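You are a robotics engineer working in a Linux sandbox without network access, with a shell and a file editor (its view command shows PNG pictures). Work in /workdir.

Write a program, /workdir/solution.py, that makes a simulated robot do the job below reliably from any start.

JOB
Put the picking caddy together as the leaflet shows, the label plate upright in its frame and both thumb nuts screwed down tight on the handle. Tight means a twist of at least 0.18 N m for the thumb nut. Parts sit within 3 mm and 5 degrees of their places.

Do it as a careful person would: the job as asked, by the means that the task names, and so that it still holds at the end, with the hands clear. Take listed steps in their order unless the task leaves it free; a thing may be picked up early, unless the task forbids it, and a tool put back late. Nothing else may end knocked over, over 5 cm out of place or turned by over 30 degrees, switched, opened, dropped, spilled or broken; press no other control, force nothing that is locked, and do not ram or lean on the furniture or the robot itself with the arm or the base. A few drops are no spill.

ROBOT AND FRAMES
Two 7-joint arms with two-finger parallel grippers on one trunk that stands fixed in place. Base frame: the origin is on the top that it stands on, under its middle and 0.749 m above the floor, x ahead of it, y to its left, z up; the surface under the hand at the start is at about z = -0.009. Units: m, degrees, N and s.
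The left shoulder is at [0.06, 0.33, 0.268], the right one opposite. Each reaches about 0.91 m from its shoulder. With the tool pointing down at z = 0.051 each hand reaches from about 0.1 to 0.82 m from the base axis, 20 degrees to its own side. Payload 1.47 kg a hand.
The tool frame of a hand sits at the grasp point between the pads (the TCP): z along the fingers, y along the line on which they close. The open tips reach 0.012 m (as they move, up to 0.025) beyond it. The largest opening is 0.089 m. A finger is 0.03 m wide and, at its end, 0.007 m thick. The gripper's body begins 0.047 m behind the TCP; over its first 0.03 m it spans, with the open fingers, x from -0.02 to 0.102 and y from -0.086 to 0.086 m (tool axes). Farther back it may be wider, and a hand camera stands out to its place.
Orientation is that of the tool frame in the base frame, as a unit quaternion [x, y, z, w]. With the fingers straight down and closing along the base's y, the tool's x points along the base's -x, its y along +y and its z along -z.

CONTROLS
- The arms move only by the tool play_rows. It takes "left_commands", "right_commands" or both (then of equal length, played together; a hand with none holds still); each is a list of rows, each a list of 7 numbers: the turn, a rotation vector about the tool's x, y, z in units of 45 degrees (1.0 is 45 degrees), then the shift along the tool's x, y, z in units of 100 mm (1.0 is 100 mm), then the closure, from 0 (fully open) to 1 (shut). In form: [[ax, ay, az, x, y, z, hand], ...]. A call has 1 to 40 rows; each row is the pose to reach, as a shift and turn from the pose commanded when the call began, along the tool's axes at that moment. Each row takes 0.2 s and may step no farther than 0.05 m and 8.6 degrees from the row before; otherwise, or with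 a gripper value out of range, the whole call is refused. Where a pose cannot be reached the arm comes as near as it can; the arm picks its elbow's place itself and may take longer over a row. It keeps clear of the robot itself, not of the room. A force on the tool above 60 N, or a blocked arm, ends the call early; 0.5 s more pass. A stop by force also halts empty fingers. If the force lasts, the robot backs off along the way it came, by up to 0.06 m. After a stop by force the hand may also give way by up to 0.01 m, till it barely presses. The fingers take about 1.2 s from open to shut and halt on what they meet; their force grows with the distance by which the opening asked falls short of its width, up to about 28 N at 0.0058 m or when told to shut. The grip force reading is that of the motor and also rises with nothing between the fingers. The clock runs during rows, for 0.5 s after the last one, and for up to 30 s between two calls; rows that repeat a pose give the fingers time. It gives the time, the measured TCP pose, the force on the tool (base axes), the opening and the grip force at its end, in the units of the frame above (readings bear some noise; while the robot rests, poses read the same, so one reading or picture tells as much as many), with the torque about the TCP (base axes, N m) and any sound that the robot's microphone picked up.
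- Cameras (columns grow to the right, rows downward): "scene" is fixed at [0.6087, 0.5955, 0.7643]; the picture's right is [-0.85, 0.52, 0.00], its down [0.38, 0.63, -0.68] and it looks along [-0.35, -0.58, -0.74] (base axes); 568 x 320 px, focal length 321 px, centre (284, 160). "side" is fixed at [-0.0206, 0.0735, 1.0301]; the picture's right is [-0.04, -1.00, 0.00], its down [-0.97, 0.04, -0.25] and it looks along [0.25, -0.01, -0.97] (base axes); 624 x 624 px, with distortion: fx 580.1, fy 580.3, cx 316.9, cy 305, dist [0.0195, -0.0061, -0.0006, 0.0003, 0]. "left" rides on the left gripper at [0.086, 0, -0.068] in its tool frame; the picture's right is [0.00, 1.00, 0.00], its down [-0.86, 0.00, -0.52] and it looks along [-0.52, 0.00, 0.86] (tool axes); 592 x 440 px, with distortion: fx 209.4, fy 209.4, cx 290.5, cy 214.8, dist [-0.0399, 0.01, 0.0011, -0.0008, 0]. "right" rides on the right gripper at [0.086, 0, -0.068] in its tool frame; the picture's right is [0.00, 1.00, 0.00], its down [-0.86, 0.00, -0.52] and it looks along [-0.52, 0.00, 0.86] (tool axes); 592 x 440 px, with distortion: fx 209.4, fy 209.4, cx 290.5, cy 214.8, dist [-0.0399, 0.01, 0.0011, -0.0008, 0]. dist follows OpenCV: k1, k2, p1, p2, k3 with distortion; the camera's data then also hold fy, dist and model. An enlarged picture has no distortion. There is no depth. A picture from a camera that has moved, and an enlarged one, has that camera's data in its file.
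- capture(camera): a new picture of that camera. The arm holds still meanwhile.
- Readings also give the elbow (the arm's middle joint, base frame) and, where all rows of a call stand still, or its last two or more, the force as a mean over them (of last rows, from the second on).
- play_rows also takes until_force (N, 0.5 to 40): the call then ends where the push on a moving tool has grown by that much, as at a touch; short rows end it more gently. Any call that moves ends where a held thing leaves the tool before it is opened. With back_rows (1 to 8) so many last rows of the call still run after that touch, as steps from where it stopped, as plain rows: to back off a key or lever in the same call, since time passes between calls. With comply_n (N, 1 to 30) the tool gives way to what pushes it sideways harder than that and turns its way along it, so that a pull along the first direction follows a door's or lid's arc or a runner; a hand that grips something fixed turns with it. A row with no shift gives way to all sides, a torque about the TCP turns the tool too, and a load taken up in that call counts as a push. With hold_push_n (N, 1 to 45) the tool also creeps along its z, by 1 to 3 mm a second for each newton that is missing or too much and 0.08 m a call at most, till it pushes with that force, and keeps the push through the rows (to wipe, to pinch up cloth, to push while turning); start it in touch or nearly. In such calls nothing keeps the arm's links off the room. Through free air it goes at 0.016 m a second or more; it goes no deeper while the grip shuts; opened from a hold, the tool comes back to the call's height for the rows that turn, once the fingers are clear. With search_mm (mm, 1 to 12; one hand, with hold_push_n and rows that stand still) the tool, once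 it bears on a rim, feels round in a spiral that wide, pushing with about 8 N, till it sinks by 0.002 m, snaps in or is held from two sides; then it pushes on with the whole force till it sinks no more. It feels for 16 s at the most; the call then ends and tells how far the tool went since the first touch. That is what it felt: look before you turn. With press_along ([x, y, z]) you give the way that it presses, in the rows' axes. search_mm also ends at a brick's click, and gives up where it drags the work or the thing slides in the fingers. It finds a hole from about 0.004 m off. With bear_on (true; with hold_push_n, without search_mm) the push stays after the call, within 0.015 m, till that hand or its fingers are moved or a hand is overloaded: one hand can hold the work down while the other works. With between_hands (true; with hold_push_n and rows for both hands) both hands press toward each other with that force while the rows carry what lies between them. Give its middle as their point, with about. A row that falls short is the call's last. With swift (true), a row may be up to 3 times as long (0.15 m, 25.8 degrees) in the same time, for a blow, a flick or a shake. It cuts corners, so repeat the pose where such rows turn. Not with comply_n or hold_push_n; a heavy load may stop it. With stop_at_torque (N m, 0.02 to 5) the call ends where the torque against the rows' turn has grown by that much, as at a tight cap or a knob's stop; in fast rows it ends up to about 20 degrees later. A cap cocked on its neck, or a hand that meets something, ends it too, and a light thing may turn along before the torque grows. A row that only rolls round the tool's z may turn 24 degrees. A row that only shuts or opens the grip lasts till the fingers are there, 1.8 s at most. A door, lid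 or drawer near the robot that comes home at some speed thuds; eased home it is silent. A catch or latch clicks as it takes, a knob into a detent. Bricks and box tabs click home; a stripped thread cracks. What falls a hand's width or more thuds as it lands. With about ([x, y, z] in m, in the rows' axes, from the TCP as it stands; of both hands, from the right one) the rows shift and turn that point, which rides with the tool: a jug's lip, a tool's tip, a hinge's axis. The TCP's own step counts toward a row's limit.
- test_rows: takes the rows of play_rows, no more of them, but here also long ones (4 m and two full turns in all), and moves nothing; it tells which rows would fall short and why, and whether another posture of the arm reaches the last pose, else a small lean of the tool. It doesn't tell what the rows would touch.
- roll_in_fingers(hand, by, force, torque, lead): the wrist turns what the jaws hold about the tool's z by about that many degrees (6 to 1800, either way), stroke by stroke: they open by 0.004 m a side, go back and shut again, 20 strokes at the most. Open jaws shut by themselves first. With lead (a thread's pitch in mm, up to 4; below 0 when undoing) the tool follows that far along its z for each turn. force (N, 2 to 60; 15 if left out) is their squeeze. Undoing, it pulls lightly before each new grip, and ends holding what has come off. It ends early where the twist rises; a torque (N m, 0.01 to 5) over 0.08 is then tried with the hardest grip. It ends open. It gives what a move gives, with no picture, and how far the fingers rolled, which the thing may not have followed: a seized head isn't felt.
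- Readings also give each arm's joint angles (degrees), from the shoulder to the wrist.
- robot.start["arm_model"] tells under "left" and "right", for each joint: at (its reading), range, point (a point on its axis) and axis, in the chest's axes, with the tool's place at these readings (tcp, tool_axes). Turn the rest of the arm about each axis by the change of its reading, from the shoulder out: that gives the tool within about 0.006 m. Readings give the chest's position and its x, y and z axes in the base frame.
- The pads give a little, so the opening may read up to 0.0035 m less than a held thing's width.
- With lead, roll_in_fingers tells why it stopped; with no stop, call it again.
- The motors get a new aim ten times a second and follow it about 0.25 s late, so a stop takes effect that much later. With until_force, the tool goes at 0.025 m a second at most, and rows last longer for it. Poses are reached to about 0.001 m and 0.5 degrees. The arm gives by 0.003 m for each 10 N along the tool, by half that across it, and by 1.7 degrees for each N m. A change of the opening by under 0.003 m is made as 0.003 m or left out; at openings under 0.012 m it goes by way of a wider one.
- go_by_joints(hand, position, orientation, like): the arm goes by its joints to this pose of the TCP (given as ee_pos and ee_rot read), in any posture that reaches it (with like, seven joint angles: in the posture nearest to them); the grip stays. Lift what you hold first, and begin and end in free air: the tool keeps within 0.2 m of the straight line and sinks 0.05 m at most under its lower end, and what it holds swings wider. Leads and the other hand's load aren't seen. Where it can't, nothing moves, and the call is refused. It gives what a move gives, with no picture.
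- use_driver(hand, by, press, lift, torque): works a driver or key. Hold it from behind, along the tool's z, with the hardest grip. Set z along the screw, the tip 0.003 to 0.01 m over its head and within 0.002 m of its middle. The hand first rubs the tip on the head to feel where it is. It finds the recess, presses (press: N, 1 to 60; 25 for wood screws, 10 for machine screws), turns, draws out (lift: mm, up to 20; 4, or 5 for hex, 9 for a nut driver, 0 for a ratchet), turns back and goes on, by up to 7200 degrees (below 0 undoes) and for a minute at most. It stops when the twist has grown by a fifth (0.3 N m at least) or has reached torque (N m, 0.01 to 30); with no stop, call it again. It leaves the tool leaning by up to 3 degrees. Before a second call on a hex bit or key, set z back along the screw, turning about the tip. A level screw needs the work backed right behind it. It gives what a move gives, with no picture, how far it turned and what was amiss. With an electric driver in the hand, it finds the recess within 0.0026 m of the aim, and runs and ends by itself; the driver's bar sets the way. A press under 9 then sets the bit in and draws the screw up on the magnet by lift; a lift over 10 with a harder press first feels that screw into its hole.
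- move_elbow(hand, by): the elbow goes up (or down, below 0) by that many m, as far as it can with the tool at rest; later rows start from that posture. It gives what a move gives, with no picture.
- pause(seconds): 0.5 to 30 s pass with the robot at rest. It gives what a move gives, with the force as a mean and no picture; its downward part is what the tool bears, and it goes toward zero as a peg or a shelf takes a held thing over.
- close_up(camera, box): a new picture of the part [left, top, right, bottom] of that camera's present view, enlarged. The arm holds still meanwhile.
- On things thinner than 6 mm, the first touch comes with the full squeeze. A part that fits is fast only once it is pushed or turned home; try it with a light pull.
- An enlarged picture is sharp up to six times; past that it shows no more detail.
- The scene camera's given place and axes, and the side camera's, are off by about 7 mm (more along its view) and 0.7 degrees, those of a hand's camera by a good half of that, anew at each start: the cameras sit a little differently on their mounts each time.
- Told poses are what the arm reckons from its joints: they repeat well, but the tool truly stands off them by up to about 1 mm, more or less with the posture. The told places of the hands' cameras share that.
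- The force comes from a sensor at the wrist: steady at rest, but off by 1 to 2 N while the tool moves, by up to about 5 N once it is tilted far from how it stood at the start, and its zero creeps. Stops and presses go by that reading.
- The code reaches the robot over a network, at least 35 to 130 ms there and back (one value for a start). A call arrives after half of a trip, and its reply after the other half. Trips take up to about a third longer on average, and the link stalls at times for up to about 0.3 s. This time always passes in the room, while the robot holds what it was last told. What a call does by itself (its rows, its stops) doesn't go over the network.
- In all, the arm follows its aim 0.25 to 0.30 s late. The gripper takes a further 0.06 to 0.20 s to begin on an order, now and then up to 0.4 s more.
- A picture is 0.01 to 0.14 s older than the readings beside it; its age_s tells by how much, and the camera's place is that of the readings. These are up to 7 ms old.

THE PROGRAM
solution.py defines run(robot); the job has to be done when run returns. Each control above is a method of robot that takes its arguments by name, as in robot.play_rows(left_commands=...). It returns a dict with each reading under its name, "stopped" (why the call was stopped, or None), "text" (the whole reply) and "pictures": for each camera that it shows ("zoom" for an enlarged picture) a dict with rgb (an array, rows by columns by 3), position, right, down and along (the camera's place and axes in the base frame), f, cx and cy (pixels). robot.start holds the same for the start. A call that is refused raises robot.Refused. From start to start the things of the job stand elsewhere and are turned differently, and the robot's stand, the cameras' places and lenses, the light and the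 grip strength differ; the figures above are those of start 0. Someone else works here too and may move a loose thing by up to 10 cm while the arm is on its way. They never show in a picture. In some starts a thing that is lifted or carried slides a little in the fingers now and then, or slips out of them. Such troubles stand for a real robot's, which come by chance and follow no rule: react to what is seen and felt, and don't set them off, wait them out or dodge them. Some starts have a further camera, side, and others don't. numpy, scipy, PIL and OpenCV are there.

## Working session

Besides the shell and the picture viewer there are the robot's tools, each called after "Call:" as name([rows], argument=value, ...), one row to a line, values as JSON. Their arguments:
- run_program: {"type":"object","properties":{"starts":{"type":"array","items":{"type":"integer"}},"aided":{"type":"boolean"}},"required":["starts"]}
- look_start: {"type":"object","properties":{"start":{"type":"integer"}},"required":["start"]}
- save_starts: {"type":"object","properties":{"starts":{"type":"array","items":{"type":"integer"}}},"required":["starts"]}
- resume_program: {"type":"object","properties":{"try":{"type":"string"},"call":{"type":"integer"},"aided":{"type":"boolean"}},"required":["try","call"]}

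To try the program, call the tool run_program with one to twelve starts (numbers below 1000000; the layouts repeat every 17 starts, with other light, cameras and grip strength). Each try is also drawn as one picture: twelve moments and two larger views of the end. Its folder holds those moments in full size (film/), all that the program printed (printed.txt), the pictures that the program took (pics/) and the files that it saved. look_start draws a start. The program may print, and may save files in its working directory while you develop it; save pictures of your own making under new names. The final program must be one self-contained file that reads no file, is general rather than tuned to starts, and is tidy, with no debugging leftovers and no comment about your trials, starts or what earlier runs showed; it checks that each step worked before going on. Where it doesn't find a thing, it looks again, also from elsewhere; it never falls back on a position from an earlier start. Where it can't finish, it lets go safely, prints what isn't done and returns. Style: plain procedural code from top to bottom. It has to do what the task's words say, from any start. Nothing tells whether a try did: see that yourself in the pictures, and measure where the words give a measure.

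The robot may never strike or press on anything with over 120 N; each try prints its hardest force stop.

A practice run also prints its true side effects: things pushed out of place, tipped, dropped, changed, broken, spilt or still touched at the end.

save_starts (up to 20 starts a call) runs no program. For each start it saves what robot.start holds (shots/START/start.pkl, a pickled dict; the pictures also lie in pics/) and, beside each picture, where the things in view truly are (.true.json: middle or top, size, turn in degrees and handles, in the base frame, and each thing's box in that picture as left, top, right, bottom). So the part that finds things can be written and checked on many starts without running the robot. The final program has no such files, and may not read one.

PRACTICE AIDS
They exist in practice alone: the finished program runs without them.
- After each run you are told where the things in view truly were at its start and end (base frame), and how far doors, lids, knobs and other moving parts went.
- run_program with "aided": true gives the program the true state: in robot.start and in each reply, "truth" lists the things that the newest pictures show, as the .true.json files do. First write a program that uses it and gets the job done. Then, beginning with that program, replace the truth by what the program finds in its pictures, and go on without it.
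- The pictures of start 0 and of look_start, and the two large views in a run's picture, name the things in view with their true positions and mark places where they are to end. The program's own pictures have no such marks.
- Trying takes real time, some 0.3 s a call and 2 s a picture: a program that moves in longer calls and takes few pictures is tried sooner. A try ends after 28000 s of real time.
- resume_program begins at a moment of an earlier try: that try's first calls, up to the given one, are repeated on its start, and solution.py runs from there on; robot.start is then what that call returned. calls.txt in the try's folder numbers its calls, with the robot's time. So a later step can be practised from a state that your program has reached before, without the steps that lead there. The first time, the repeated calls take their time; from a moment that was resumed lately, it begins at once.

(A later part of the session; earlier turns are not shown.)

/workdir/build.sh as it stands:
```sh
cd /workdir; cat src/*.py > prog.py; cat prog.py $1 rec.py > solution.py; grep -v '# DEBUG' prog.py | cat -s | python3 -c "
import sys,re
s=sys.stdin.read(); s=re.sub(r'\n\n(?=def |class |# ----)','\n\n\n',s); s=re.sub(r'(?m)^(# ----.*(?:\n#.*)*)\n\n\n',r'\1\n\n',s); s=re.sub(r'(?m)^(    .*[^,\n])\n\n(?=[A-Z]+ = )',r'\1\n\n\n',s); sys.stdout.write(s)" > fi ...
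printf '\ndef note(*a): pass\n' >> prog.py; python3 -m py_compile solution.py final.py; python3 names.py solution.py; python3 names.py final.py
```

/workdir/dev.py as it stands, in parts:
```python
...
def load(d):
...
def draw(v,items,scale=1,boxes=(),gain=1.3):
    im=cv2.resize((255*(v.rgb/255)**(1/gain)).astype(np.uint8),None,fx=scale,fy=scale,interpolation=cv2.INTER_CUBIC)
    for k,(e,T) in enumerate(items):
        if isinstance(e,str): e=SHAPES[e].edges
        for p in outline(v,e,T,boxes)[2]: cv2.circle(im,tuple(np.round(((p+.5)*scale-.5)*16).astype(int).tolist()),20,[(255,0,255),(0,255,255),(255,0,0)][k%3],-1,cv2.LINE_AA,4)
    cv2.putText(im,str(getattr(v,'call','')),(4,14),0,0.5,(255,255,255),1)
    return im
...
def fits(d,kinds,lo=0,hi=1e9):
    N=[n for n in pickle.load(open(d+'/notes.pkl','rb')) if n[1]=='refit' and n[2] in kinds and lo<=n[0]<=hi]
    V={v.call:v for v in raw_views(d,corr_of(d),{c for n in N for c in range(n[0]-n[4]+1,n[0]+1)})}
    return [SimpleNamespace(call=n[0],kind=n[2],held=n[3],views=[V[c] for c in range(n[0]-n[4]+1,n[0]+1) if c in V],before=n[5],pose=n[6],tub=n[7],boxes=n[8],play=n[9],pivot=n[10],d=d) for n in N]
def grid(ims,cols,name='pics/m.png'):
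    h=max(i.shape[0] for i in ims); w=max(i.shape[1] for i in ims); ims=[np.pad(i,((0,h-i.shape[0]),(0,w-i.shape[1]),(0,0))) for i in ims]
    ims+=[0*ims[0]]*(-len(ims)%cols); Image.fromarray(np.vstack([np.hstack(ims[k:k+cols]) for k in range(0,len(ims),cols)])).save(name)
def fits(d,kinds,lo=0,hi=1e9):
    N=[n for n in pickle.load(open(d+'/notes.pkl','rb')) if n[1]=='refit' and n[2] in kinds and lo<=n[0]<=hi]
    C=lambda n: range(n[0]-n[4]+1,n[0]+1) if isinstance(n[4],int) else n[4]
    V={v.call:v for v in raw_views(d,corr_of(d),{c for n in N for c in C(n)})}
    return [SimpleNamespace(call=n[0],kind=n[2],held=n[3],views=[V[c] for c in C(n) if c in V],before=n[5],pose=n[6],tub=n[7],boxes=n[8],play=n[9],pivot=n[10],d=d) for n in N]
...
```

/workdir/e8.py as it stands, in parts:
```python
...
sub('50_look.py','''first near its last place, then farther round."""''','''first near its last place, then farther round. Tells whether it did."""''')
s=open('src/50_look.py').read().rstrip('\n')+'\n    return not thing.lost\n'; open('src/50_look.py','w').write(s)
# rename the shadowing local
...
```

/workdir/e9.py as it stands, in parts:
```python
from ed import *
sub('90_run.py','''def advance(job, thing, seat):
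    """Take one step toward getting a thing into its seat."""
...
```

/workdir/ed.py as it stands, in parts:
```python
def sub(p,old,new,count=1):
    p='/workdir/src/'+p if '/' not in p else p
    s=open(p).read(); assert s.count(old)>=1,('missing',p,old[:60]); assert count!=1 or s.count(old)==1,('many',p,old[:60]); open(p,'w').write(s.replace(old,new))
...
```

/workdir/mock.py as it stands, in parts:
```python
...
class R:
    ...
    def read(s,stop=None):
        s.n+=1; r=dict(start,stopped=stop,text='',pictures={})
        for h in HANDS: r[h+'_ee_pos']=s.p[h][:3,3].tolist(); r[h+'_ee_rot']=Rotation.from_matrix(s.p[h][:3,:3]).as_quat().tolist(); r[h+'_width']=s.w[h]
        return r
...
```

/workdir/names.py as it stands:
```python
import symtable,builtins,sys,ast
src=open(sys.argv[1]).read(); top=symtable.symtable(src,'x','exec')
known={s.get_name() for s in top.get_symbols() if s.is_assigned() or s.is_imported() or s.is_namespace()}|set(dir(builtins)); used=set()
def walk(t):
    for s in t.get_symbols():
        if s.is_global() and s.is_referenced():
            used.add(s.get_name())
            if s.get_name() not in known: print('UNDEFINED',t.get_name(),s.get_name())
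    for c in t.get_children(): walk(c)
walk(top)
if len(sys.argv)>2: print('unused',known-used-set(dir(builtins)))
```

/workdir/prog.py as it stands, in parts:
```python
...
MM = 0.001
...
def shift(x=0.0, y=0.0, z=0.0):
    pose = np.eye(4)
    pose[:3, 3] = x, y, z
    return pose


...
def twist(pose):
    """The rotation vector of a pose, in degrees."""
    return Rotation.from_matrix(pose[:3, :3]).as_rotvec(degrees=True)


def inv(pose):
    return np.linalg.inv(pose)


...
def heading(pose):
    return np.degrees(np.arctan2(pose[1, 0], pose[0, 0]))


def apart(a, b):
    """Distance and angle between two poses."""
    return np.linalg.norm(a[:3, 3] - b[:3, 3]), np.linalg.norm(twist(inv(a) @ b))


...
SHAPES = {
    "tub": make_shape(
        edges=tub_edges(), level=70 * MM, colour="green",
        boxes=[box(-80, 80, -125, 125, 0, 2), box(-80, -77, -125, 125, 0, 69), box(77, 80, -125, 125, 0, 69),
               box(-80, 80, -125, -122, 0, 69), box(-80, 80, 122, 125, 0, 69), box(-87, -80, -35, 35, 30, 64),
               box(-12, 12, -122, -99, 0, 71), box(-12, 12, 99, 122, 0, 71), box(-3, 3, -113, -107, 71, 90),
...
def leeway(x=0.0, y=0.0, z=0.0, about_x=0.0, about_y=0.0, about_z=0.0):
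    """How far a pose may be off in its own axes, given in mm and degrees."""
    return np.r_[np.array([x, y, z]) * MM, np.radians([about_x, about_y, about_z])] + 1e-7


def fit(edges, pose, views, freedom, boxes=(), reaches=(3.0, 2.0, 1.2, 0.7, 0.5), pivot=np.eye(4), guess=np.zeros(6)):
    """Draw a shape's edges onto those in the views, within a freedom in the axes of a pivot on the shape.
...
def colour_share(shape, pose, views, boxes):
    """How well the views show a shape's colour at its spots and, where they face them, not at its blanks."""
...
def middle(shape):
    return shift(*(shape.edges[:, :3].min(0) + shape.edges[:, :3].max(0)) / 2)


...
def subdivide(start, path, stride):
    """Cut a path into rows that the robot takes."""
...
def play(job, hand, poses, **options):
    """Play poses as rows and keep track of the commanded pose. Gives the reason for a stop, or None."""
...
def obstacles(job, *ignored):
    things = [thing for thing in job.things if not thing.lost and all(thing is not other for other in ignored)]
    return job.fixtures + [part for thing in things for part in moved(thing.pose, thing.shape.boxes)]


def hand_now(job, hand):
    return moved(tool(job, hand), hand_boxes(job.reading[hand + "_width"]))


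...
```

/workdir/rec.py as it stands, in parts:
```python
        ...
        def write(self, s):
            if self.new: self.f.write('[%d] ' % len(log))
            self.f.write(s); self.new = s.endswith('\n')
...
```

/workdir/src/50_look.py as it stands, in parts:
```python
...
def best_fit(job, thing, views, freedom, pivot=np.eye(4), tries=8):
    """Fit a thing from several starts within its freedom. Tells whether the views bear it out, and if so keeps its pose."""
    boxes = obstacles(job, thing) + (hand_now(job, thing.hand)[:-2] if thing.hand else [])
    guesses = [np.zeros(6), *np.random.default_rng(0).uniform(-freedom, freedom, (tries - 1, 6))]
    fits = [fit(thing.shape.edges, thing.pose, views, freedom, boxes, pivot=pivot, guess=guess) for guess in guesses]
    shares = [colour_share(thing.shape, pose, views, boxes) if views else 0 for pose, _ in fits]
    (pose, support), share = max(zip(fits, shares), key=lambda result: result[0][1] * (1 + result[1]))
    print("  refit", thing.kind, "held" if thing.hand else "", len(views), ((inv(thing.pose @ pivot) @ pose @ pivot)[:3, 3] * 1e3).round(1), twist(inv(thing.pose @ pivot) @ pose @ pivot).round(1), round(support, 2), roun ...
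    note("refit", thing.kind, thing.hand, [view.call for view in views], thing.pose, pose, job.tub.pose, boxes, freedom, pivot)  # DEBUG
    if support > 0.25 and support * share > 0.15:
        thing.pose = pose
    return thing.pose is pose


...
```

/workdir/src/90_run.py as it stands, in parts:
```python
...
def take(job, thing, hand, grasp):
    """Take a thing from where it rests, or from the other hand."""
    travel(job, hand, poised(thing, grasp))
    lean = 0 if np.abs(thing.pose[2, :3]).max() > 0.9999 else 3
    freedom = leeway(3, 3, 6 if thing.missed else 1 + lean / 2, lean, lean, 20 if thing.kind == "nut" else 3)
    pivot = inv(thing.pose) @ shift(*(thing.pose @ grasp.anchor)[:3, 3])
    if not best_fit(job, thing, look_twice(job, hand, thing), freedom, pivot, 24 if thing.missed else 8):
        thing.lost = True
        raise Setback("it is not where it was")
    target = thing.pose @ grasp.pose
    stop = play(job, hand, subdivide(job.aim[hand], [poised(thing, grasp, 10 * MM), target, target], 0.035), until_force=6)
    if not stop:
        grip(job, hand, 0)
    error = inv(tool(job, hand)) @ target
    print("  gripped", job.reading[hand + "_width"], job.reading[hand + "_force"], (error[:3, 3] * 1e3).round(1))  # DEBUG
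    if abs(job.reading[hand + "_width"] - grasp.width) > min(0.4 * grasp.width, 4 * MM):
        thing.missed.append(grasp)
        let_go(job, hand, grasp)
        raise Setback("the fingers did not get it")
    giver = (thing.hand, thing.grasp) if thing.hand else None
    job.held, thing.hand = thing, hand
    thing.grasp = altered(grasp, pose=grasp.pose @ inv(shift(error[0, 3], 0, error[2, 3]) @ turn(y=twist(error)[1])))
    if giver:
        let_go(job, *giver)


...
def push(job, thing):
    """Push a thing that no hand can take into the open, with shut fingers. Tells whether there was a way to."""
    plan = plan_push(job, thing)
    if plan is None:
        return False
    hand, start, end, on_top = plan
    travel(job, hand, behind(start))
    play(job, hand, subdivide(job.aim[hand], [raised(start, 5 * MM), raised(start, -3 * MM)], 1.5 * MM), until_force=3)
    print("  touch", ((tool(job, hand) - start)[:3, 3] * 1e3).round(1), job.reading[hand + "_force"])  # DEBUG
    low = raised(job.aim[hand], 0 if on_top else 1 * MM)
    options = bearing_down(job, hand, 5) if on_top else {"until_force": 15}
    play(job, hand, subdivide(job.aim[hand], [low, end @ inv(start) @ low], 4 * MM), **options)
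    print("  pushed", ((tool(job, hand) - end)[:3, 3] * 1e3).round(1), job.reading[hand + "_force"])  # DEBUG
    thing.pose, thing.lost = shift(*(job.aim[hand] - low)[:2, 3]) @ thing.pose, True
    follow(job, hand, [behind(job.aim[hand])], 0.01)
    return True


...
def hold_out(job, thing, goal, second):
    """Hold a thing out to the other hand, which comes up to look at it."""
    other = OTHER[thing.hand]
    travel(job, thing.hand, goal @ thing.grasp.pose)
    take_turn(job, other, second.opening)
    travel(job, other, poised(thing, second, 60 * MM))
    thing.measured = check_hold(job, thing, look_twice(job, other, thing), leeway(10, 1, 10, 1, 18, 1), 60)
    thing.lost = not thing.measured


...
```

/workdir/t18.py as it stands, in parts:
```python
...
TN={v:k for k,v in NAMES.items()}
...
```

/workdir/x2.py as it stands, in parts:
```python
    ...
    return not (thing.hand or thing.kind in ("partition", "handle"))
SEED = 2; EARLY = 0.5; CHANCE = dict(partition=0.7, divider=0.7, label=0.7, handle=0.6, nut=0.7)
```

```bash
cd /workdir && cat > t41.py <<'E'
from t18 import *
def bf(c,freedom,tries):
    sh=SHAPES[c.kind]; G=[np.zeros(6),*np.random.default_rng(0).uniform(-freedom,freedom,(tries-1,6))]
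    F=[fit(sh.edges,c.before,c.views,freedom,c.boxes,pivot=c.pivot,guess=g) for g in G]; S=[colour_share(sh,p,c.views,c.boxes) for p,_ in F]
    (p,s),h=max(zip(F,S),key=lambda r:r[0][1]*(1+r[1])); return p,s,h
part=int(sys.argv[1])
for i,d in enumerate(sorted(glob.glob('runs/02[78]_*'))):
    if i%2!=part: continue
    for c in fits(d,('partition','divider','label','handle')):
        if not c.held or c.views and c.views[0].hand==c.held or not c.views: continue
        sh=SHAPES[c.kind]; T=[t['centre'] for v in c.views for t in v.truth or [] if t['name']==TN[c.kind]]
        if not T: continue
        err=lambda p: min(np.linalg.norm((p@middle(sh))[:3,3]-t)*1e3 for t in T)
        first=c.play[0]>0.005
        if first: 
            if err(c.pose)>3.5: print(d[5:],c.call,c.kind,'holdout %.1f -> %.1f'%(err(c.before),err(c.pose)))
            continue
        p,s,h=bf(c,leeway(8,8,8,3,3,3),24)
        print(d[5:],c.call,c.kind,'take %.1f -> %.1f | wide %.1f (%.2f %.2f)'%(err(c.before),err(c.pose),err(p),s,h),flush=True)
E
(OMP_NUM_THREADS=1 python3 t41.py 0 > a.txt &  sleep 3; OMP_NUM_THREADS=1 python3 t41.py 1 > b.txt; wait); cat a.txt b.txt
```

```text
027_start0 187 divider take 1.1 -> 1.4 | wide 1.5 (0.68 0.97)
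027_start0 292 divider take 1.3 -> 1.2 | wide 1.3 (0.65 0.97)
027_start0 476 label take 2.2 -> 1.3 | wide 1.3 (0.70 0.72)
027_start10 180 divider take 0.9 -> 0.5 | wide 0.5 (0.60 0.97)
027_start10 282 divider take 0.5 -> 2.2 | wide 2.2 (0.76 0.94)
027_start10 389 divider take 1.2 -> 0.6 | wide 0.7 (0.56 0.97)
027_start10 490 divider take 1.3 -> 1.1 | wide 1.1 (0.84 0.93)
027_start16 182 divider take 1.6 -> 1.9 | wide 1.9 (0.64 0.92)
027_start16 351 divider take 1.1 -> 0.7 | wide 0.7 (0.77 0.95)
027_start5 531 label take 0.7 -> 1.2 | wide 1.2 (0.78 0.71)
028_start14 183 divider take 2.3 -> 1.2 | wide 1.2 (0.61 0.97)
028_start14 325 divider take 1.3 -> 1.9 | wide 1.8 (0.78 0.66)
028_start14 430 divider take 1.5 -> 1.7 | wide 1.7 (0.72 0.91)
028_start14 941 label take 1.8 -> 1.3 | wide 1.0 (0.60 0.97)
028_start14 1043 handle holdout 5.1 -> 4.0
028_start14 1054 handle take 3.9 -> 4.2 | wide 4.1 (0.57 0.95)
028_start3 213 divider take 1.2 -> 1.2 | wide 1.2 (0.83 0.73)
028_start3 392 label take 1.1 -> 1.7 | wide 1.8 (0.72 0.84)
028_start7 227 divider take 1.7 -> 0.8 | wide 0.7 (0.81 0.53)
028_start7 334 divider take 0.4 -> 1.0 | wide 1.1 (0.67 0.52)
028_start7 438 divider take 1.0 -> 0.6 | wide 0.6 (0.87 0.68)
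028_start9 180 divider take 0.4 -> 1.1 | wide 1.2 (0.52 0.86)
028_start9 283 divider take 1.0 -> 0.8 | wide 0.7 (0.73 0.64)
028_start9 385 divider take 0.7 -> 0.9 | wide 0.9 (0.54 0.88)
027_start14 184 divider take 0.7 -> 0.7 | wide 0.7 (0.76 0.66)
027_start14 288 divider take 2.3 -> 2.3 | wide 2.3 (0.64 0.97)
027_start14 390 divider take 1.0 -> 0.7 | wide 0.8 (0.77 0.53)
027_start2 182 partition take 0.8 -> 0.7 | wide 0.7 (0.68 0.97)
027_start2 317 divider take 1.6 -> 0.9 | wide 0.9 (0.83 0.64)
027_start2 498 divider take 1.1 -> 0.4 | wide 0.4 (0.86 0.68)
027_start2 649 divider take 0.5 -> 0.4 | wide 0.4 (0.67 0.52)
027_start6 181 divider take 1.0 -> 0.7 | wide 0.7 (0.73 0.69)
027_start6 324 divider take 1.2 -> 0.9 | wide 0.9 (0.78 0.96)
027_start6 430 divider take 0.4 -> 0.8 | wide 0.8 (0.69 0.96)
028_start11 185 divider take 2.0 -> 2.0 | wide 2.0 (0.76 0.92)
028_start11 331 divider take 1.0 -> 0.9 | wide 1.3 (0.69 0.97)
028_start11 518 label take 0.9 -> 0.8 | wide 0.7 (0.66 0.97)
028_start11 628 handle holdout 5.5 -> 4.0
028_start11 640 handle take 4.1 -> 4.7 | wide 4.6 (0.56 0.94)
028_start13 220 divider take 0.6 -> 1.2 | wide 1.1 (0.67 0.54)
028_start13 271 divider take 1.7 -> 1.9 | wide 1.9 (0.65 0.86)
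028_start13 295 divider take 0.8 -> 0.5 | wide 0.5 (0.64 0.86)
028_start13 551 label take 3.0 -> 1.5 | wide 1.4 (0.64 0.90)
028_start15 150 partition take 0.9 -> 0.8 | wide 0.8 (0.72 0.86)
028_start15 377 divider take 0.9 -> 1.6 | wide 1.6 (0.81 0.68)
028_start15 780 divider take 2.0 -> 1.4 | wide 1.4 (0.72 0.66)
028_start15 946 label take 1.7 -> 1.6 | wide 1.6 (0.76 0.51)
028_start15 1068 handle holdout 10.0 -> 3.6
028_start15 1079 handle take 3.6 -> 4.0 | wide 4.0 (0.49 0.95)
028_start4 290 divider take 0.4 -> 0.4 | wide 0.4 (0.80 0.97)
028_start4 469 handle holdout 5.4 -> 4.3
028_start4 480 handle take 4.1 -> 4.4 | wide 4.3 (0.53 0.96)
```

```bash
cd /workdir && grep marks runs/028_start8/log.txt >> runs/031_start8/log.txt; sed "s/runs\/02\[78\]_\*/runs\/031_*/; s/^        p,s,h=bf(c,leeway(8,8,8,3,3,3),24)/        p,s,h=bf(c,leeway(8,8,8,3,3,3),24)/; s/if err(c.pose)>3.5: print/if 1: print/" t41.py > t42.py; OMP_NUM_THREADS=1 python3 t42.py 0
```

```text
031_start8 60 partition holdout 4.1 -> 12.0
031_start8 71 partition take 12.0 -> 11.0 | wide 23.0 (0.16 0.67)
031_start8 432 partition holdout 3.2 -> 12.7
031_start8 494 partition holdout 0.8 -> 1.3
031_start8 505 partition take 1.3 -> 1.1 | wide 10.0 (0.20 0.53)
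```

```bash
cd /workdir && ls runs/031_start8/pics/*.png | wc -l; ls runs/031_start8/pics | head -8; python3 - <<'E'
import pickle
s,log=pickle.load(open('/workdir/runs/031_start8/rec.pkl','rb')); print(sum(len(r['pictures']) for _,_,r in log if isinstance(r,dict)), list(s['pictures']))
E
```

```text
198
1000_zoom.json
1000_zoom.png
1003_zoom.json
1003_zoom.png
1020_zoom.json
1020_zoom.png
1023_zoom.json
1023_zoom.png
197 ['zoom']
```

```bash
cd /workdir && ls runs/031_start8/pics/*.png | xargs -n1 basename | sort -n | head -5; f=$(ls runs/031_start8/pics/*.png | xargs -n1 basename | sort -n | head -1); mv runs/031_start8/pics/$f runs/031_start8/pics/000_zoom.png;  OMP_NUM_THREADS=1 python3 t42.py 0
```

```text
115_zoom.png
116_left.png
117_right.png
125_zoom.png
128_zoom.png
031_start8 60 partition holdout 4.1 -> 12.0
031_start8 71 partition take 12.0 -> 11.0 | wide 6.1 (0.61 0.96)
031_start8 432 partition holdout 3.2 -> 12.7
031_start8 494 partition holdout 0.8 -> 1.3
031_start8 505 partition take 1.3 -> 1.1 | wide 1.1 (0.73 0.92)
```

```bash
cd /workdir && python3 - <<'E'
from t18 import *
ims=[]
for c in fits('runs/031_start8',('partition',)):
    if c.call in (60,71,432):
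        ims+=[draw(v,[('partition',c.pose),('partition',c.before)],0.7,c.boxes) for v in (c.views+c.views)[:4]]
        print(c.call,len(c.views),c.pivot.round(3)[:3],[(t['centre'],t['tilt'],t['yaw']) for t in c.views[0].truth if t['name']=='long partition'],[((p@middle(SHAPES['partition']))[:3,3],round(np.degrees(np.arccos(p[2,2]))),round(heading(p))) for p in (c.before,c.pose)])
grid(ims,4)
E
```

```text
60 4 [[ 1.     0.     0.    -0.042]
 [ 0.     0.    -1.    -0.008]
 [ 0.     1.     0.     0.034]] [([0.402, -0.203, 0.207], 45, -3.0)] [(array([ 0.402 , -0.2   ,  0.2099]), 45, 0), (array([ 0.4121, -0.2072,  0.2022]), 45, -3)]
71 4 [[ 0.997 -0.057 -0.05   0.   ]
 [ 0.076  0.709  0.701  0.   ]
 [-0.005 -0.703  0.711  0.067]] [([0.402, -0.203, 0.207], 45, -3.0)] [(array([ 0.4121, -0.2072,  0.2022]), 45, -3), (array([ 0.4128, -0.2041,  0.2053]), 45, -3)]
432 4 [[ 1.     0.     0.    -0.042]
 [ 0.     0.    -1.    -0.008]
 [ 0.     1.     0.     0.034]] [([0.395, -0.179, 0.208], 45, 32.0)] [(array([ 0.3945, -0.1765,  0.2099]), 45, 35), (array([ 0.4065, -0.1768,  0.203 ]), 45, 32)]
```

View /workdir/pics/m.png

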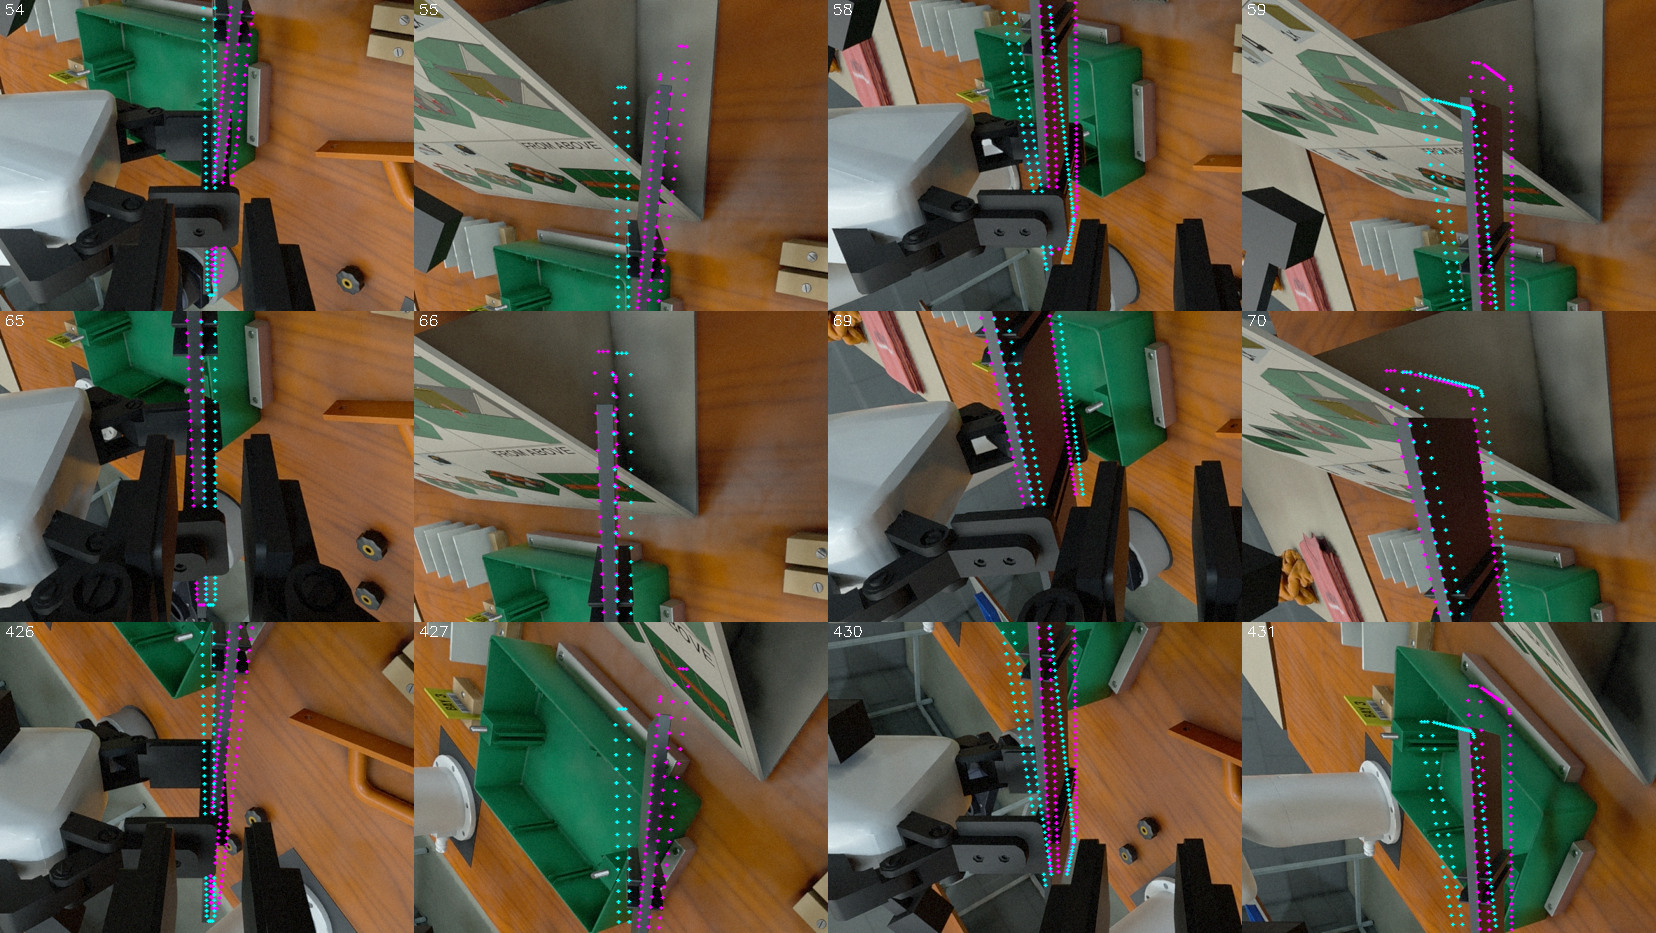

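```bash
cd /workdir && cat > t43.py <<'E'
from t18 import *
def bf(c,freedom,tries):
    D=np.random.default_rng(0).uniform(-1,1,(tries-1,6)); D[24:]**=3
    sh=SHAPES[c.kind]; G=[np.zeros(6),*D*freedom]
    F=[fit(sh.edges,c.before,c.views,freedom,c.boxes,pivot=c.pivot,guess=g) for g in G]; S=[colour_share(sh,p,c.views,c.boxes) for p,_ in F]
    (p,s),h=max(zip(F,S),key=lambda r:r[0][1]*(1+r[1])); return p,s,h,sum(apart(p,q)[0]<.002 and apart(p,q)[1]<1.5 for q,_ in F)
part=int(sys.argv[1])
for i,d in enumerate(sorted(glob.glob('runs/031*')+glob.glob('runs/02[478]_*'))[::-1]):
    if i%2!=part: continue
    for c in fits(d,('partition','divider','label','handle')):
        if not c.held or c.views and c.views[0].hand==c.held or not c.views or c.play[0]<0.005: continue
        sh=SHAPES[c.kind]; T=[t['centre'] for v in c.views for t in v.truth or [] if t['name']==TN[c.kind]]
        if not T: continue
        err=lambda p: min(np.linalg.norm((p@(shift(z=.032) if c.kind=='handle' else middle(sh)))[:3,3]-t)*1e3 for t in T)
        if err(c.before)<2 and err(c.pose)<2: continue
        p,s,h,n=bf(c,c.play,100)
        print(d[5:],c.call,c.kind,'%.1f -> %.1f | new %.1f (%.2f %.2f) hits %d'%(err(c.before),err(c.pose),err(p),s,h,n),flush=True)
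E
(OMP_NUM_THREADS=1 python3 t43.py 0 > a.txt &  sleep 3; OMP_NUM_THREADS=1 python3 t43.py 1 > b.txt; wait); cat a.txt b.txt
```

```text
031_start8 60 partition 4.1 -> 12.0 | new 1.8 (0.66 0.89) hits 2
031_start8 432 partition 3.2 -> 12.7 | new 2.0 (0.66 0.84) hits 3
028_start15 1068 handle 6.7 -> 0.6 | new 0.8 (0.51 0.95) hits 8
028_start13 262 divider 4.4 -> 1.7 | new 1.7 (0.63 0.86) hits 18
028_start13 286 divider 2.1 -> 0.8 | new 0.8 (0.70 0.89) hits 49
028_start13 542 label 0.8 -> 3.1 | new 3.0 (0.70 0.93) hits 29
028_start11 176 divider 0.3 -> 2.1 | new 2.0 (0.75 0.93) hits 26
027_start14 279 divider 1.2 -> 2.3 | new 2.3 (0.67 0.97) hits 23
024_start5 1334 label 4.9 -> 1.3 | new 1.3 (0.72 0.97) hits 4
024_start12 254 partition 2.8 -> 0.4 | new 0.4 (0.56 0.97) hits 2
028_start14 174 divider 1.5 -> 2.3 | new 2.3 (0.63 0.97) hits 8
028_start14 316 divider 2.0 -> 1.3 | new 1.3 (0.82 0.74) hits 25
027_start0 467 label 1.7 -> 2.2 | new 2.1 (0.74 0.83) hits 11
024_start6 163 partition 6.1 -> 2.7 | new 0.4 (0.63 0.97) hits 1
024_start6 362 partition 12.2 -> 14.4 | new 10.8 (0.29 0.94) hits 1
024_start15 611 label 2.3 -> 1.5 | new 1.5 (0.73 0.77) hits 27
024_start11 664 handle 3.0 -> 0.6 | new 0.7 (0.47 0.95) hits 34
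```

```bash
cd /workdir && python3 - <<'E'
s=open('t43.py').read()
a=s.index('def bf'); b=s.index('part=int')
s=s[:a]+'''def bf(c,freedom,tries,seed=0):
    rng=np.random.default_rng(seed); sh=SHAPES[c.kind]; R=[]; lead=np.zeros(6)
    for k in range(tries):
        g=rng.uniform(-freedom,freedom) if k else lead
        if k>=24: g=np.choose(rng.integers(3,size=6),[g,lead,0*g])
        p,s=fit(sh.edges,c.before,c.views,freedom,c.boxes,pivot=c.pivot,guess=g); h=colour_share(sh,p,c.views,c.boxes); R.append((s*(1+h),p,s,h))
        _,p,s,h=max(R,key=lambda r:r[0]); st=inv(c.before@c.pivot)@p@c.pivot; lead=np.r_[st[:3,3],np.radians(twist(st))]
    return p,s,h,[apart(p,r[1])[0]<.002 and apart(p,r[1])[1]<1.5 for r in R].index(True)
'''+s[b:]
s=s.replace("        p,s,h,n=bf(c,c.play,100)\n        print(","        for seed in range(3 if c.kind=='partition' else 1):\n          p,s,h,n=bf(c,c.play,100,seed)\n          print(").replace('hits','first')
open('t44.py','w').write(s)
E
(OMP_NUM_THREADS=1 python3 t44.py 0 > a.txt &  sleep 3; OMP_NUM_THREADS=1 python3 t44.py 1 > b.txt; wait); cat a.txt b.txt
```

```text
031_start8 60 partition 4.1 -> 12.0 | new 1.8 (0.66 0.89) first 36
031_start8 60 partition 4.1 -> 12.0 | new 1.8 (0.66 0.89) first 27
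031_start8 60 partition 4.1 -> 12.0 | new 1.8 (0.66 0.89) first 25
031_start8 432 partition 3.2 -> 12.7 | new 2.0 (0.66 0.84) first 39
031_start8 432 partition 3.2 -> 12.7 | new 2.0 (0.66 0.84) first 27
031_start8 432 partition 3.2 -> 12.7 | new 2.0 (0.66 0.84) first 10
028_start15 1068 handle 6.7 -> 0.6 | new 0.7 (0.51 0.95) first 14
028_start13 262 divider 4.4 -> 1.7 | new 1.7 (0.63 0.86) first 2
028_start13 286 divider 2.1 -> 0.8 | new 0.8 (0.70 0.89) first 0
028_start13 542 label 0.8 -> 3.1 | new 3.0 (0.70 0.93) first 0
028_start11 176 divider 0.3 -> 2.1 | new 2.0 (0.73 0.93) first 0
027_start14 279 divider 1.2 -> 2.3 | new 2.3 (0.67 0.97) first 0
024_start5 1334 label 4.9 -> 1.3 | new 1.3 (0.72 0.97) first 14
024_start12 254 partition 2.8 -> 0.4 | new 0.3 (0.56 0.97) first 13
024_start12 254 partition 2.8 -> 0.4 | new 0.3 (0.56 0.97) first 27
024_start12 254 partition 2.8 -> 0.4 | new 0.3 (0.56 0.97) first 26
028_start14 174 divider 1.5 -> 2.3 | new 2.3 (0.63 0.97) first 43
028_start14 316 divider 2.0 -> 1.3 | new 1.3 (0.82 0.74) first 0
027_start0 467 label 1.7 -> 2.2 | new 2.2 (0.75 0.83) first 25
024_start6 163 partition 6.1 -> 2.7 | new 0.4 (0.63 0.97) first 25
024_start6 163 partition 6.1 -> 2.7 | new 0.4 (0.63 0.97) first 8
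024_start6 163 partition 6.1 -> 2.7 | new 0.4 (0.63 0.97) first 1
024_start6 362 partition 12.2 -> 14.4 | new 3.6 (0.62 0.94) first 64
024_start6 362 partition 12.2 -> 14.4 | new 1.1 (0.73 0.94) first 83
024_start6 362 partition 12.2 -> 14.4 | new 1.1 (0.73 0.94) first 42
024_start15 611 label 2.3 -> 1.5 | new 1.5 (0.73 0.77) first 0
024_start11 664 handle 3.0 -> 0.6 | new 0.7 (0.47 0.95) first 0
```

```bash
cd /workdir && python3 - <<'E'
from ed import *
s=open('src/50_look.py').read()
a=s.index('    """Fit a thing from several starts'); b=s.index('    print("  refit"')
s=s[:a]+'''    """Fit a thing from several guesses within its freedom; the later ones are mixed with the best fit so far.

    Tells whether the views bear it out, and if so keeps its pose."""
    boxes = obstacles(job, thing) + (hand_now(job, thing.hand)[:-2] if thing.hand else [])
    chance, guess, fits = np.random.default_rng(0), np.zeros(6), []
    while len(fits) < tries:
        pose, support = fit(thing.shape.edges, thing.pose, views, freedom, boxes, pivot=pivot, guess=guess)
        fits.append((pose, support, colour_share(thing.shape, pose, views, boxes) if views else 0))
        pose, support, share = max(fits, key=lambda result: result[1] * (1 + result[2]))
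        guess, step = chance.uniform(-freedom, freedom), inv(thing.pose @ pivot) @ pose @ pivot
        if len(fits) >= 20:
            guess = np.choose(chance.integers(3, size=6), [guess, np.r_[step[:3, 3], np.radians(twist(step))], 0])
'''+s[b:]
open('src/50_look.py','w').write(s)
sub('90_run.py','leeway(10, 1, 10, 1, 18, 1), 60)','leeway(10, 1, 10, 1, 18, 1), 100)')
sub('90_run.py','freedom, pivot, 24 if thing.missed else 8)','freedom, pivot, 30 if thing.missed or thing.hand else 8)')
sub('90_run.py','''subdivide(job.aim[hand], [low, end @ inv(start) @ low], 4 * MM)''','''subdivide(job.aim[hand], [low] * 5 + [end @ inv(start) @ low], 4 * MM)''')
E
sh build.sh; OMP_NUM_THREADS=1 python3 mock.py 5 divider nut | tail -2; sed -i 's/^SEED = 2/SEED = 3/' x2.py; sh build.sh x2.py
```

```text
The caddy is put together.
calls 487 pics 156 rows 2410 cpu 36
```

Call:
run_program(starts=[0,1,2,5,6,8,10,16], aided=true)

```text
start 0: the program ran to its end; ended at 1365 s after 712 calls; force stops 0; side effects: none; picture: runs/032_start0/film.png
truly, at the start (base frame, m): long partition middle [0.381, -0.175, 0.029], turned -88.0 degrees; short divider middle [0.314, 0.442, 0.028], turned 2.0 degrees; short divider middle [0.316, 0.392, 0.028], turned 2.0 degrees; short divider middle [0.318, 0.343, 0.028], turned 2.0 degrees; short divider middle [0.321, 0.293, 0.028], turned 2.0 degrees; label plate middle [0.208, 0.343, 0.021], turned -88.0 degrees; carry handle middle [0.149, -0.164, 0.023], turned -161.0 degrees; thumb nut middle [0.281, -0.274, -0.001], turned -33.0 degrees; thumb nut middle [0.516, -0.152, -0.001], turned -4.0 degrees; leaflet middle [0.565, 0.199, 0.123], turned -72.0 degrees; caddy tub middle [0.265, 0.095, 0.036], turned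 -88.0 degrees
truly, at the end (base frame, m): long partition middle [0.269, 0.096, 0.028], turned -88.0 degrees; short divider middle [0.227, 0.137, 0.027], turned -178.0 degrees; short divider middle [0.307, 0.139, 0.027], turned 2.0 degrees; short divider middle [0.231, 0.053, 0.027], turned 2.0 degrees; short divider middle [0.31, 0.055, 0.027], turned 2.0 degrees; label plate middle [0.187, 0.093, 0.05], turned 92.0 degrees; carry handle middle [0.269, 0.096, 0.095], turned 92.0 degrees; thumb nut middle [0.273, -0.014, 0.077], turned -58.0 degrees; thumb nut middle [0.265, 0.206, 0.077], turned -25.0 degrees
[712] The caddy is put together.

start 1: the program ran to its end; ended at 1346 s after 783 calls; force stops 0; side effects: none; picture: runs/032_start1/film.png
truly, at the start (base frame, m): long partition middle [0.375, -0.181, 0.029], turned -89.0 degrees; short divider middle [0.321, 0.438, 0.028], turned 1.0 degrees; short divider middle [0.322, 0.388, 0.028], turned 1.0 degrees; short divider middle [0.323, 0.338, 0.028], turned 1.0 degrees; short divider middle [0.324, 0.288, 0.028], turned 1.0 degrees; label plate middle [0.213, 0.34, 0.021], turned -89.0 degrees; carry handle middle [0.27, -0.206, 0.023], turned -83.0 degrees; thumb nut middle [0.13, 0.018, -0.001], turned 30.0 degrees; thumb nut middle [0.095, -0.193, -0.001], turned 72.0 degrees; leaflet middle [0.5, 0.15, 0.123], turned -89.0 degrees; caddy tub middle [0.265, 0.091, 0.036], turned -89.0 degrees
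truly, at the end (base frame, m): long partition middle [0.27, 0.091, 0.028], turned -89.0 degrees; short divider middle [0.229, 0.132, 0.027], turned 2.0 degrees; short divider middle [0.308, 0.134, 0.027], turned 2.0 degrees; short divider middle [0.232, 0.047, 0.027], turned 2.0 degrees; short divider middle [0.311, 0.049, 0.027], turned 1.0 degrees; label plate middle [0.188, 0.088, 0.05], turned 91.0 degrees; carry handle middle [0.27, 0.09, 0.094], turned -88.0 degrees; thumb nut middle [0.267, 0.201, 0.076], turned 67.0 degrees; thumb nut middle [0.272, -0.019, 0.076], turned 72.0 degrees
[783] The caddy is put together.

start 2: the program ran to its end; ended at 2090 s after 1232 calls; force stops 0; side effects: none; picture: runs/032_start2/film.png
truly, at the start (base frame, m): long partition middle [0.406, 0.0, 0.029], turned -96.0 degrees; short divider middle [0.431, 0.621, 0.028], turned -6.0 degrees; short divider middle [0.425, 0.571, 0.028], turned -6.0 degrees; short divider middle [0.42, 0.522, 0.028], turned -6.0 degrees; short divider middle [0.415, 0.472, 0.028], turned -6.0 degrees; label plate middle [0.311, 0.538, 0.021], turned -96.0 degrees; carry handle middle [0.195, -0.114, 0.023], turned 21.0 degrees; thumb nut middle [0.488, 0.043, -0.001], turned 23.0 degrees; thumb nut middle [0.583, 0.007, -0.001], turned -76.0 degrees; caddy tub middle [0.331, 0.285, 0.036], turned -96.0 degrees; leaflet middle [0.614, 0.359, 0.124], turned -98.0 degrees
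truly, at the end (base frame, m): long partition middle [0.334, 0.285, 0.028], turned 84.0 degrees; short divider middle [0.299, 0.33, 0.027], turned 175.0 degrees; short divider middle [0.377, 0.322, 0.027], turned -5.0 degrees; short divider middle [0.29, 0.247, 0.027], turned -6.0 degrees; short divider middle [0.369, 0.239, 0.027], turned 174.0 degrees; label plate middle [0.253, 0.292, 0.05], turned 84.0 degrees; carry handle middle [0.335, 0.284, 0.095], turned -96.0 degrees; thumb nut middle [0.323, 0.175, 0.077], turned -29.0 degrees; thumb nut middle [0.583, 0.007, -0.001], turned -76.0 degrees
[1232] The caddy is put together.

start 5: the program ran to its end; ended at 1615 s after 879 calls; force stops 0; side effects: none; picture: runs/032_start5/film.png
truly, at the start (base frame, m): long partition middle [0.404, -0.186, 0.034], turned -87.0 degrees; short divider middle [0.334, 0.432, 0.033], turned 3.0 degrees; short divider middle [0.337, 0.382, 0.033], turned 3.0 degrees; short divider middle [0.339, 0.332, 0.033], turned 3.0 degrees; short divider middle [0.342, 0.282, 0.033], turned 3.0 degrees; label plate middle [0.229, 0.332, 0.026], turned -87.0 degrees; carry handle middle [0.308, -0.246, 0.028], turned -72.0 degrees; thumb nut middle [0.099, -0.229, 0.004], turned 19.0 degrees; thumb nut middle [0.145, -0.082, 0.004], turned 146.0 degrees; leaflet middle [0.609, 0.068, 0.128], turned -71.0 degrees; caddy tub middle [0.287, 0.084, 0.041], turned -87.0 degrees
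truly, at the end (base frame, m): long partition middle [0.292, 0.085, 0.033], turned -87.0 degrees; short divider middle [0.251, 0.124, 0.032], turned 4.0 degrees; short divider middle [0.33, 0.128, 0.032], turned -177.0 degrees; short divider middle [0.256, 0.04, 0.032], turned 4.0 degrees; short divider middle [0.334, 0.044, 0.032], turned -177.0 degrees; label plate middle [0.209, 0.079, 0.055], turned -87.0 degrees; carry handle middle [0.292, 0.085, 0.1], turned -87.0 degrees; thumb nut middle [0.297, -0.026, 0.082], turned 85.0 degrees; thumb nut middle [0.286, 0.194, 0.082], turned -146.0 degrees
[879] The caddy is put together.

start 6: the program ran to its end; ended at 1809 s after 999 calls; force stops 0; side effects: none; picture: runs/032_start6/film.png
truly, at the start (base frame, m): long partition middle [0.353, -0.503, 0.029], turned -90.0 degrees; short divider middle [0.313, 0.117, 0.028], turned 0.0 degrees; short divider middle [0.313, 0.067, 0.028], turned 0.0 degrees; short divider middle [0.313, 0.017, 0.028], turned 0.0 degrees; short divider middle [0.313, -0.033, 0.028], turned 0.0 degrees; label plate middle [0.203, 0.022, 0.021], turned -90.0 degrees; carry handle middle [0.046, -0.544, 0.023], turned -128.0 degrees; thumb nut middle [0.394, -0.233, -0.001], turned 80.0 degrees; thumb nut middle [0.262, -0.474, -0.001], turned 30.0 degrees; leaflet middle [0.57, -0.165, 0.123], turned -77.0 degrees; caddy tub middle [0.249, -0.228, 0.036], turned -90.0 degrees
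truly, at the end (base frame, m): long partition middle [0.254, -0.229, 0.028], turned 91.0 degrees; short divider middle [0.214, -0.187, 0.027], turned 1.0 degrees; short divider middle [0.293, -0.186, 0.027], turned -180.0 degrees; short divider middle [0.215, -0.272, 0.027], turned -179.0 degrees; short divider middle [0.294, -0.271, 0.027], turned 1.0 degrees; label plate middle [0.171, -0.23, 0.05], turned -89.0 degrees; carry handle middle [0.253, -0.23, 0.095], turned -90.0 degrees; thumb nut middle [0.252, -0.119, 0.077], turned 114.0 degrees; thumb nut middle [0.254, -0.339, 0.077], turned -20.0 degrees
[999] The caddy is put together.

start 8: the program ran to its end; ended at 2308 s after 1301 calls; force stops 0; side effects: none; picture: runs/032_start8/film.png
truly, at the start (base frame, m): long partition middle [0.395, -0.21, 0.038], turned -88.0 degrees; short divider middle [0.329, 0.408, 0.036], turned 2.0 degrees; short divider middle [0.331, 0.358, 0.036], turned 2.0 degrees; short divider middle [0.333, 0.308, 0.036], turned 2.0 degrees; short divider middle [0.335, 0.258, 0.036], turned 2.0 degrees; label plate middle [0.223, 0.308, 0.029], turned -88.0 degrees; carry handle middle [0.34, -0.269, 0.031], turned -78.0 degrees; thumb nut middle [0.128, -0.211, 0.007], turned -8.0 degrees; thumb nut middle [0.053, -0.218, 0.007], turned 62.0 degrees; leaflet middle [0.507, 0.118, 0.132], turned -89.0 degrees; caddy tub middle [0.28, 0.061, 0.044], turned -88.0 degrees
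truly, at the end (base frame, m): long partition middle [0.284, 0.06, 0.037], turned -87.0 degrees; short divider middle [0.243, 0.1, 0.035], turned -177.0 degrees; short divider middle [0.427, 0.127, 0.04], turned -61.0 degrees; short divider middle [0.247, 0.016, 0.035], turned 3.0 degrees; short divider middle [0.326, 0.02, 0.035], turned 3.0 degrees; label plate middle [0.201, 0.056, 0.058], turned -87.0 degrees; carry handle middle [0.284, 0.059, 0.103], turned -87.0 degrees; thumb nut middle [0.279, 0.17, 0.085], turned 73.0 degrees; thumb nut middle [0.289, -0.05, 0.085], turned 30.0 degrees
[1301] The caddy is put together.

start 10: the program ran to its end; ended at 2015 s after 1108 calls; force stops 0; side effects: none; picture: runs/032_start10/film.png
truly, at the start (base frame, m): long partition middle [0.405, -0.28, 0.029], turned -85.0 degrees; short divider middle [0.316, 0.335, 0.027], turned 5.0 degrees; short divider middle [0.32, 0.285, 0.027], turned 5.0 degrees; short divider middle [0.324, 0.235, 0.027], turned 5.0 degrees; short divider middle [0.328, 0.185, 0.027], turned 5.0 degrees; label plate middle [0.214, 0.231, 0.02], turned -85.0 degrees; carry handle middle [0.324, -0.322, 0.022], turned -101.0 degrees; thumb nut middle [0.545, -0.263, -0.002], turned -137.0 degrees; thumb nut middle [0.204, -0.372, -0.002], turned -158.0 degrees; leaflet middle [0.562, 0.021, 0.123], turned -90.0 degrees; caddy tub middle [0.28, -0.014, 0.035], turned -85.0 degrees
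truly, at the end (base frame, m): long partition middle [0.283, -0.014, 0.028], turned -86.0 degrees; short divider middle [0.241, 0.025, 0.026], turned -176.0 degrees; short divider middle [0.319, 0.031, 0.026], turned -176.0 degrees; short divider middle [0.246, -0.059, 0.026], turned -176.0 degrees; short divider middle [0.325, -0.053, 0.026], turned 4.0 degrees; label plate middle [0.201, -0.02, 0.049], turned -86.0 degrees; carry handle middle [0.284, -0.014, 0.094], turned -86.0 degrees; thumb nut middle [0.276, 0.096, 0.076], turned -156.0 degrees; thumb nut middle [0.291, -0.124, 0.076], turned -153.0 degrees
[1108] The caddy is put together.

start 16: the program ran to its end; ended at 2058 s after 1187 calls; force stops 0; side effects: none; picture: runs/032_start16/film.png
truly, at the start (base frame, m): long partition middle [0.424, -0.238, 0.033], turned -85.0 degrees; short divider middle [0.326, 0.375, 0.032], turned 5.0 degrees; short divider middle [0.331, 0.325, 0.032], turned 5.0 degrees; short divider middle [0.336, 0.276, 0.032], turned 5.0 degrees; short divider middle [0.34, 0.226, 0.032], turned 5.0 degrees; label plate middle [0.226, 0.27, 0.025], turned -85.0 degrees; carry handle middle [0.384, -0.253, 0.027], turned -86.0 degrees; thumb nut middle [0.128, -0.033, 0.003], turned -149.0 degrees; thumb nut middle [0.312, -0.224, 0.003], turned -121.0 degrees; leaflet middle [0.615, 0.003, 0.127], turned -96.0 degrees; caddy tub middle [0.295, 0.026, 0.04], turned -85.0 degrees
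truly, at the end (base frame, m): long partition middle [0.299, 0.026, 0.032], turned 96.0 degrees; short divider middle [0.255, 0.064, 0.031], turned -174.0 degrees; short divider middle [0.335, 0.072, 0.031], turned 6.0 degrees; short divider middle [0.264, -0.02, 0.031], turned 6.0 degrees; short divider middle [0.343, -0.012, 0.031], turned 6.0 degrees; label plate middle [0.217, 0.018, 0.054], turned 96.0 degrees; carry handle middle [0.3, 0.027, 0.099], turned -84.0 degrees; thumb nut middle [0.288, 0.136, 0.081], turned 164.0 degrees; thumb nut middle [0.31, -0.083, 0.081], turned -155.0 degrees
[1187] The caddy is put together.
```

```bash
cd /workdir && sh build.sh; python3 tb.py 032 900 | grep '==\|FAILED\|<\|NUDGE\|FORCE\|\*\|?' ; echo; cat runs/032_start*/log.txt | grep -c 'slipped out'
```

```text
== 032_start0 done 9 calls 712
== 032_start1 done 9 calls 783
== 032_start2 done 8 calls 1232
  divi: 557@Lseat0 DROPsv=(0.20,0.39,-0.01)t90/0.68 672@NUDGEsv=(0.22,0.43,-0.01)t90/0.71 710@Lhand19p 737@Rseat4 DONE
  hand: 895@Lseat0 DROPs*13=(0.33,0.29,0.10)t4/0.39 1116@Lseat0f DONE
   [1229] No hand can get at the nut. FAILED
== 032_start5 done 9 calls 879
== 032_start6 done 9 calls 999
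== 032_start8 done 8 calls 1301
  divi: 224@Lseat0 DROPsv=(0.43,0.13,0.04)t54/0.70 [263] No hand can get at the divider. FAILED
  nut: 702@Rtable8 DROPsv=(0.27,-0.23,0.01)t180/0.67 747@Rtable22 <the arm fell short> 765@Rtable18 SLIPsvsvsv=(0.23,-0.31,0.01)t91/0.46 894@Rtable20 nut?0.4/0.21 <it is not where it was>s*13=(0.23,-0.31,0.01)t90/0.43 1181@Rtable23 1201@Rtable13 1222@Rseat0 1255@Rseat0 1281@Lseat1 DONE
== 032_start10 done 9 calls 1108
== 032_start16 done 9 calls 1187
  divi: 291@Lseat0 H?0.44/0.39 DONE
  labe: 430@Lseat3 DROPs*13=(0.18,0.24,0.02)t179/0.36 726@Lhand14 750@Rseat3f DONE
  hand: 789@Rseat0 han?0.08/0.3 <it is not where it was>sv=(0.34,-0.26,0.01)t76/0.70 830@Rhand11 DROPsv=(0.34,-0.26,0.01)t77/0.71 876@Rhand11 904@Lseat0 DONE

51
```

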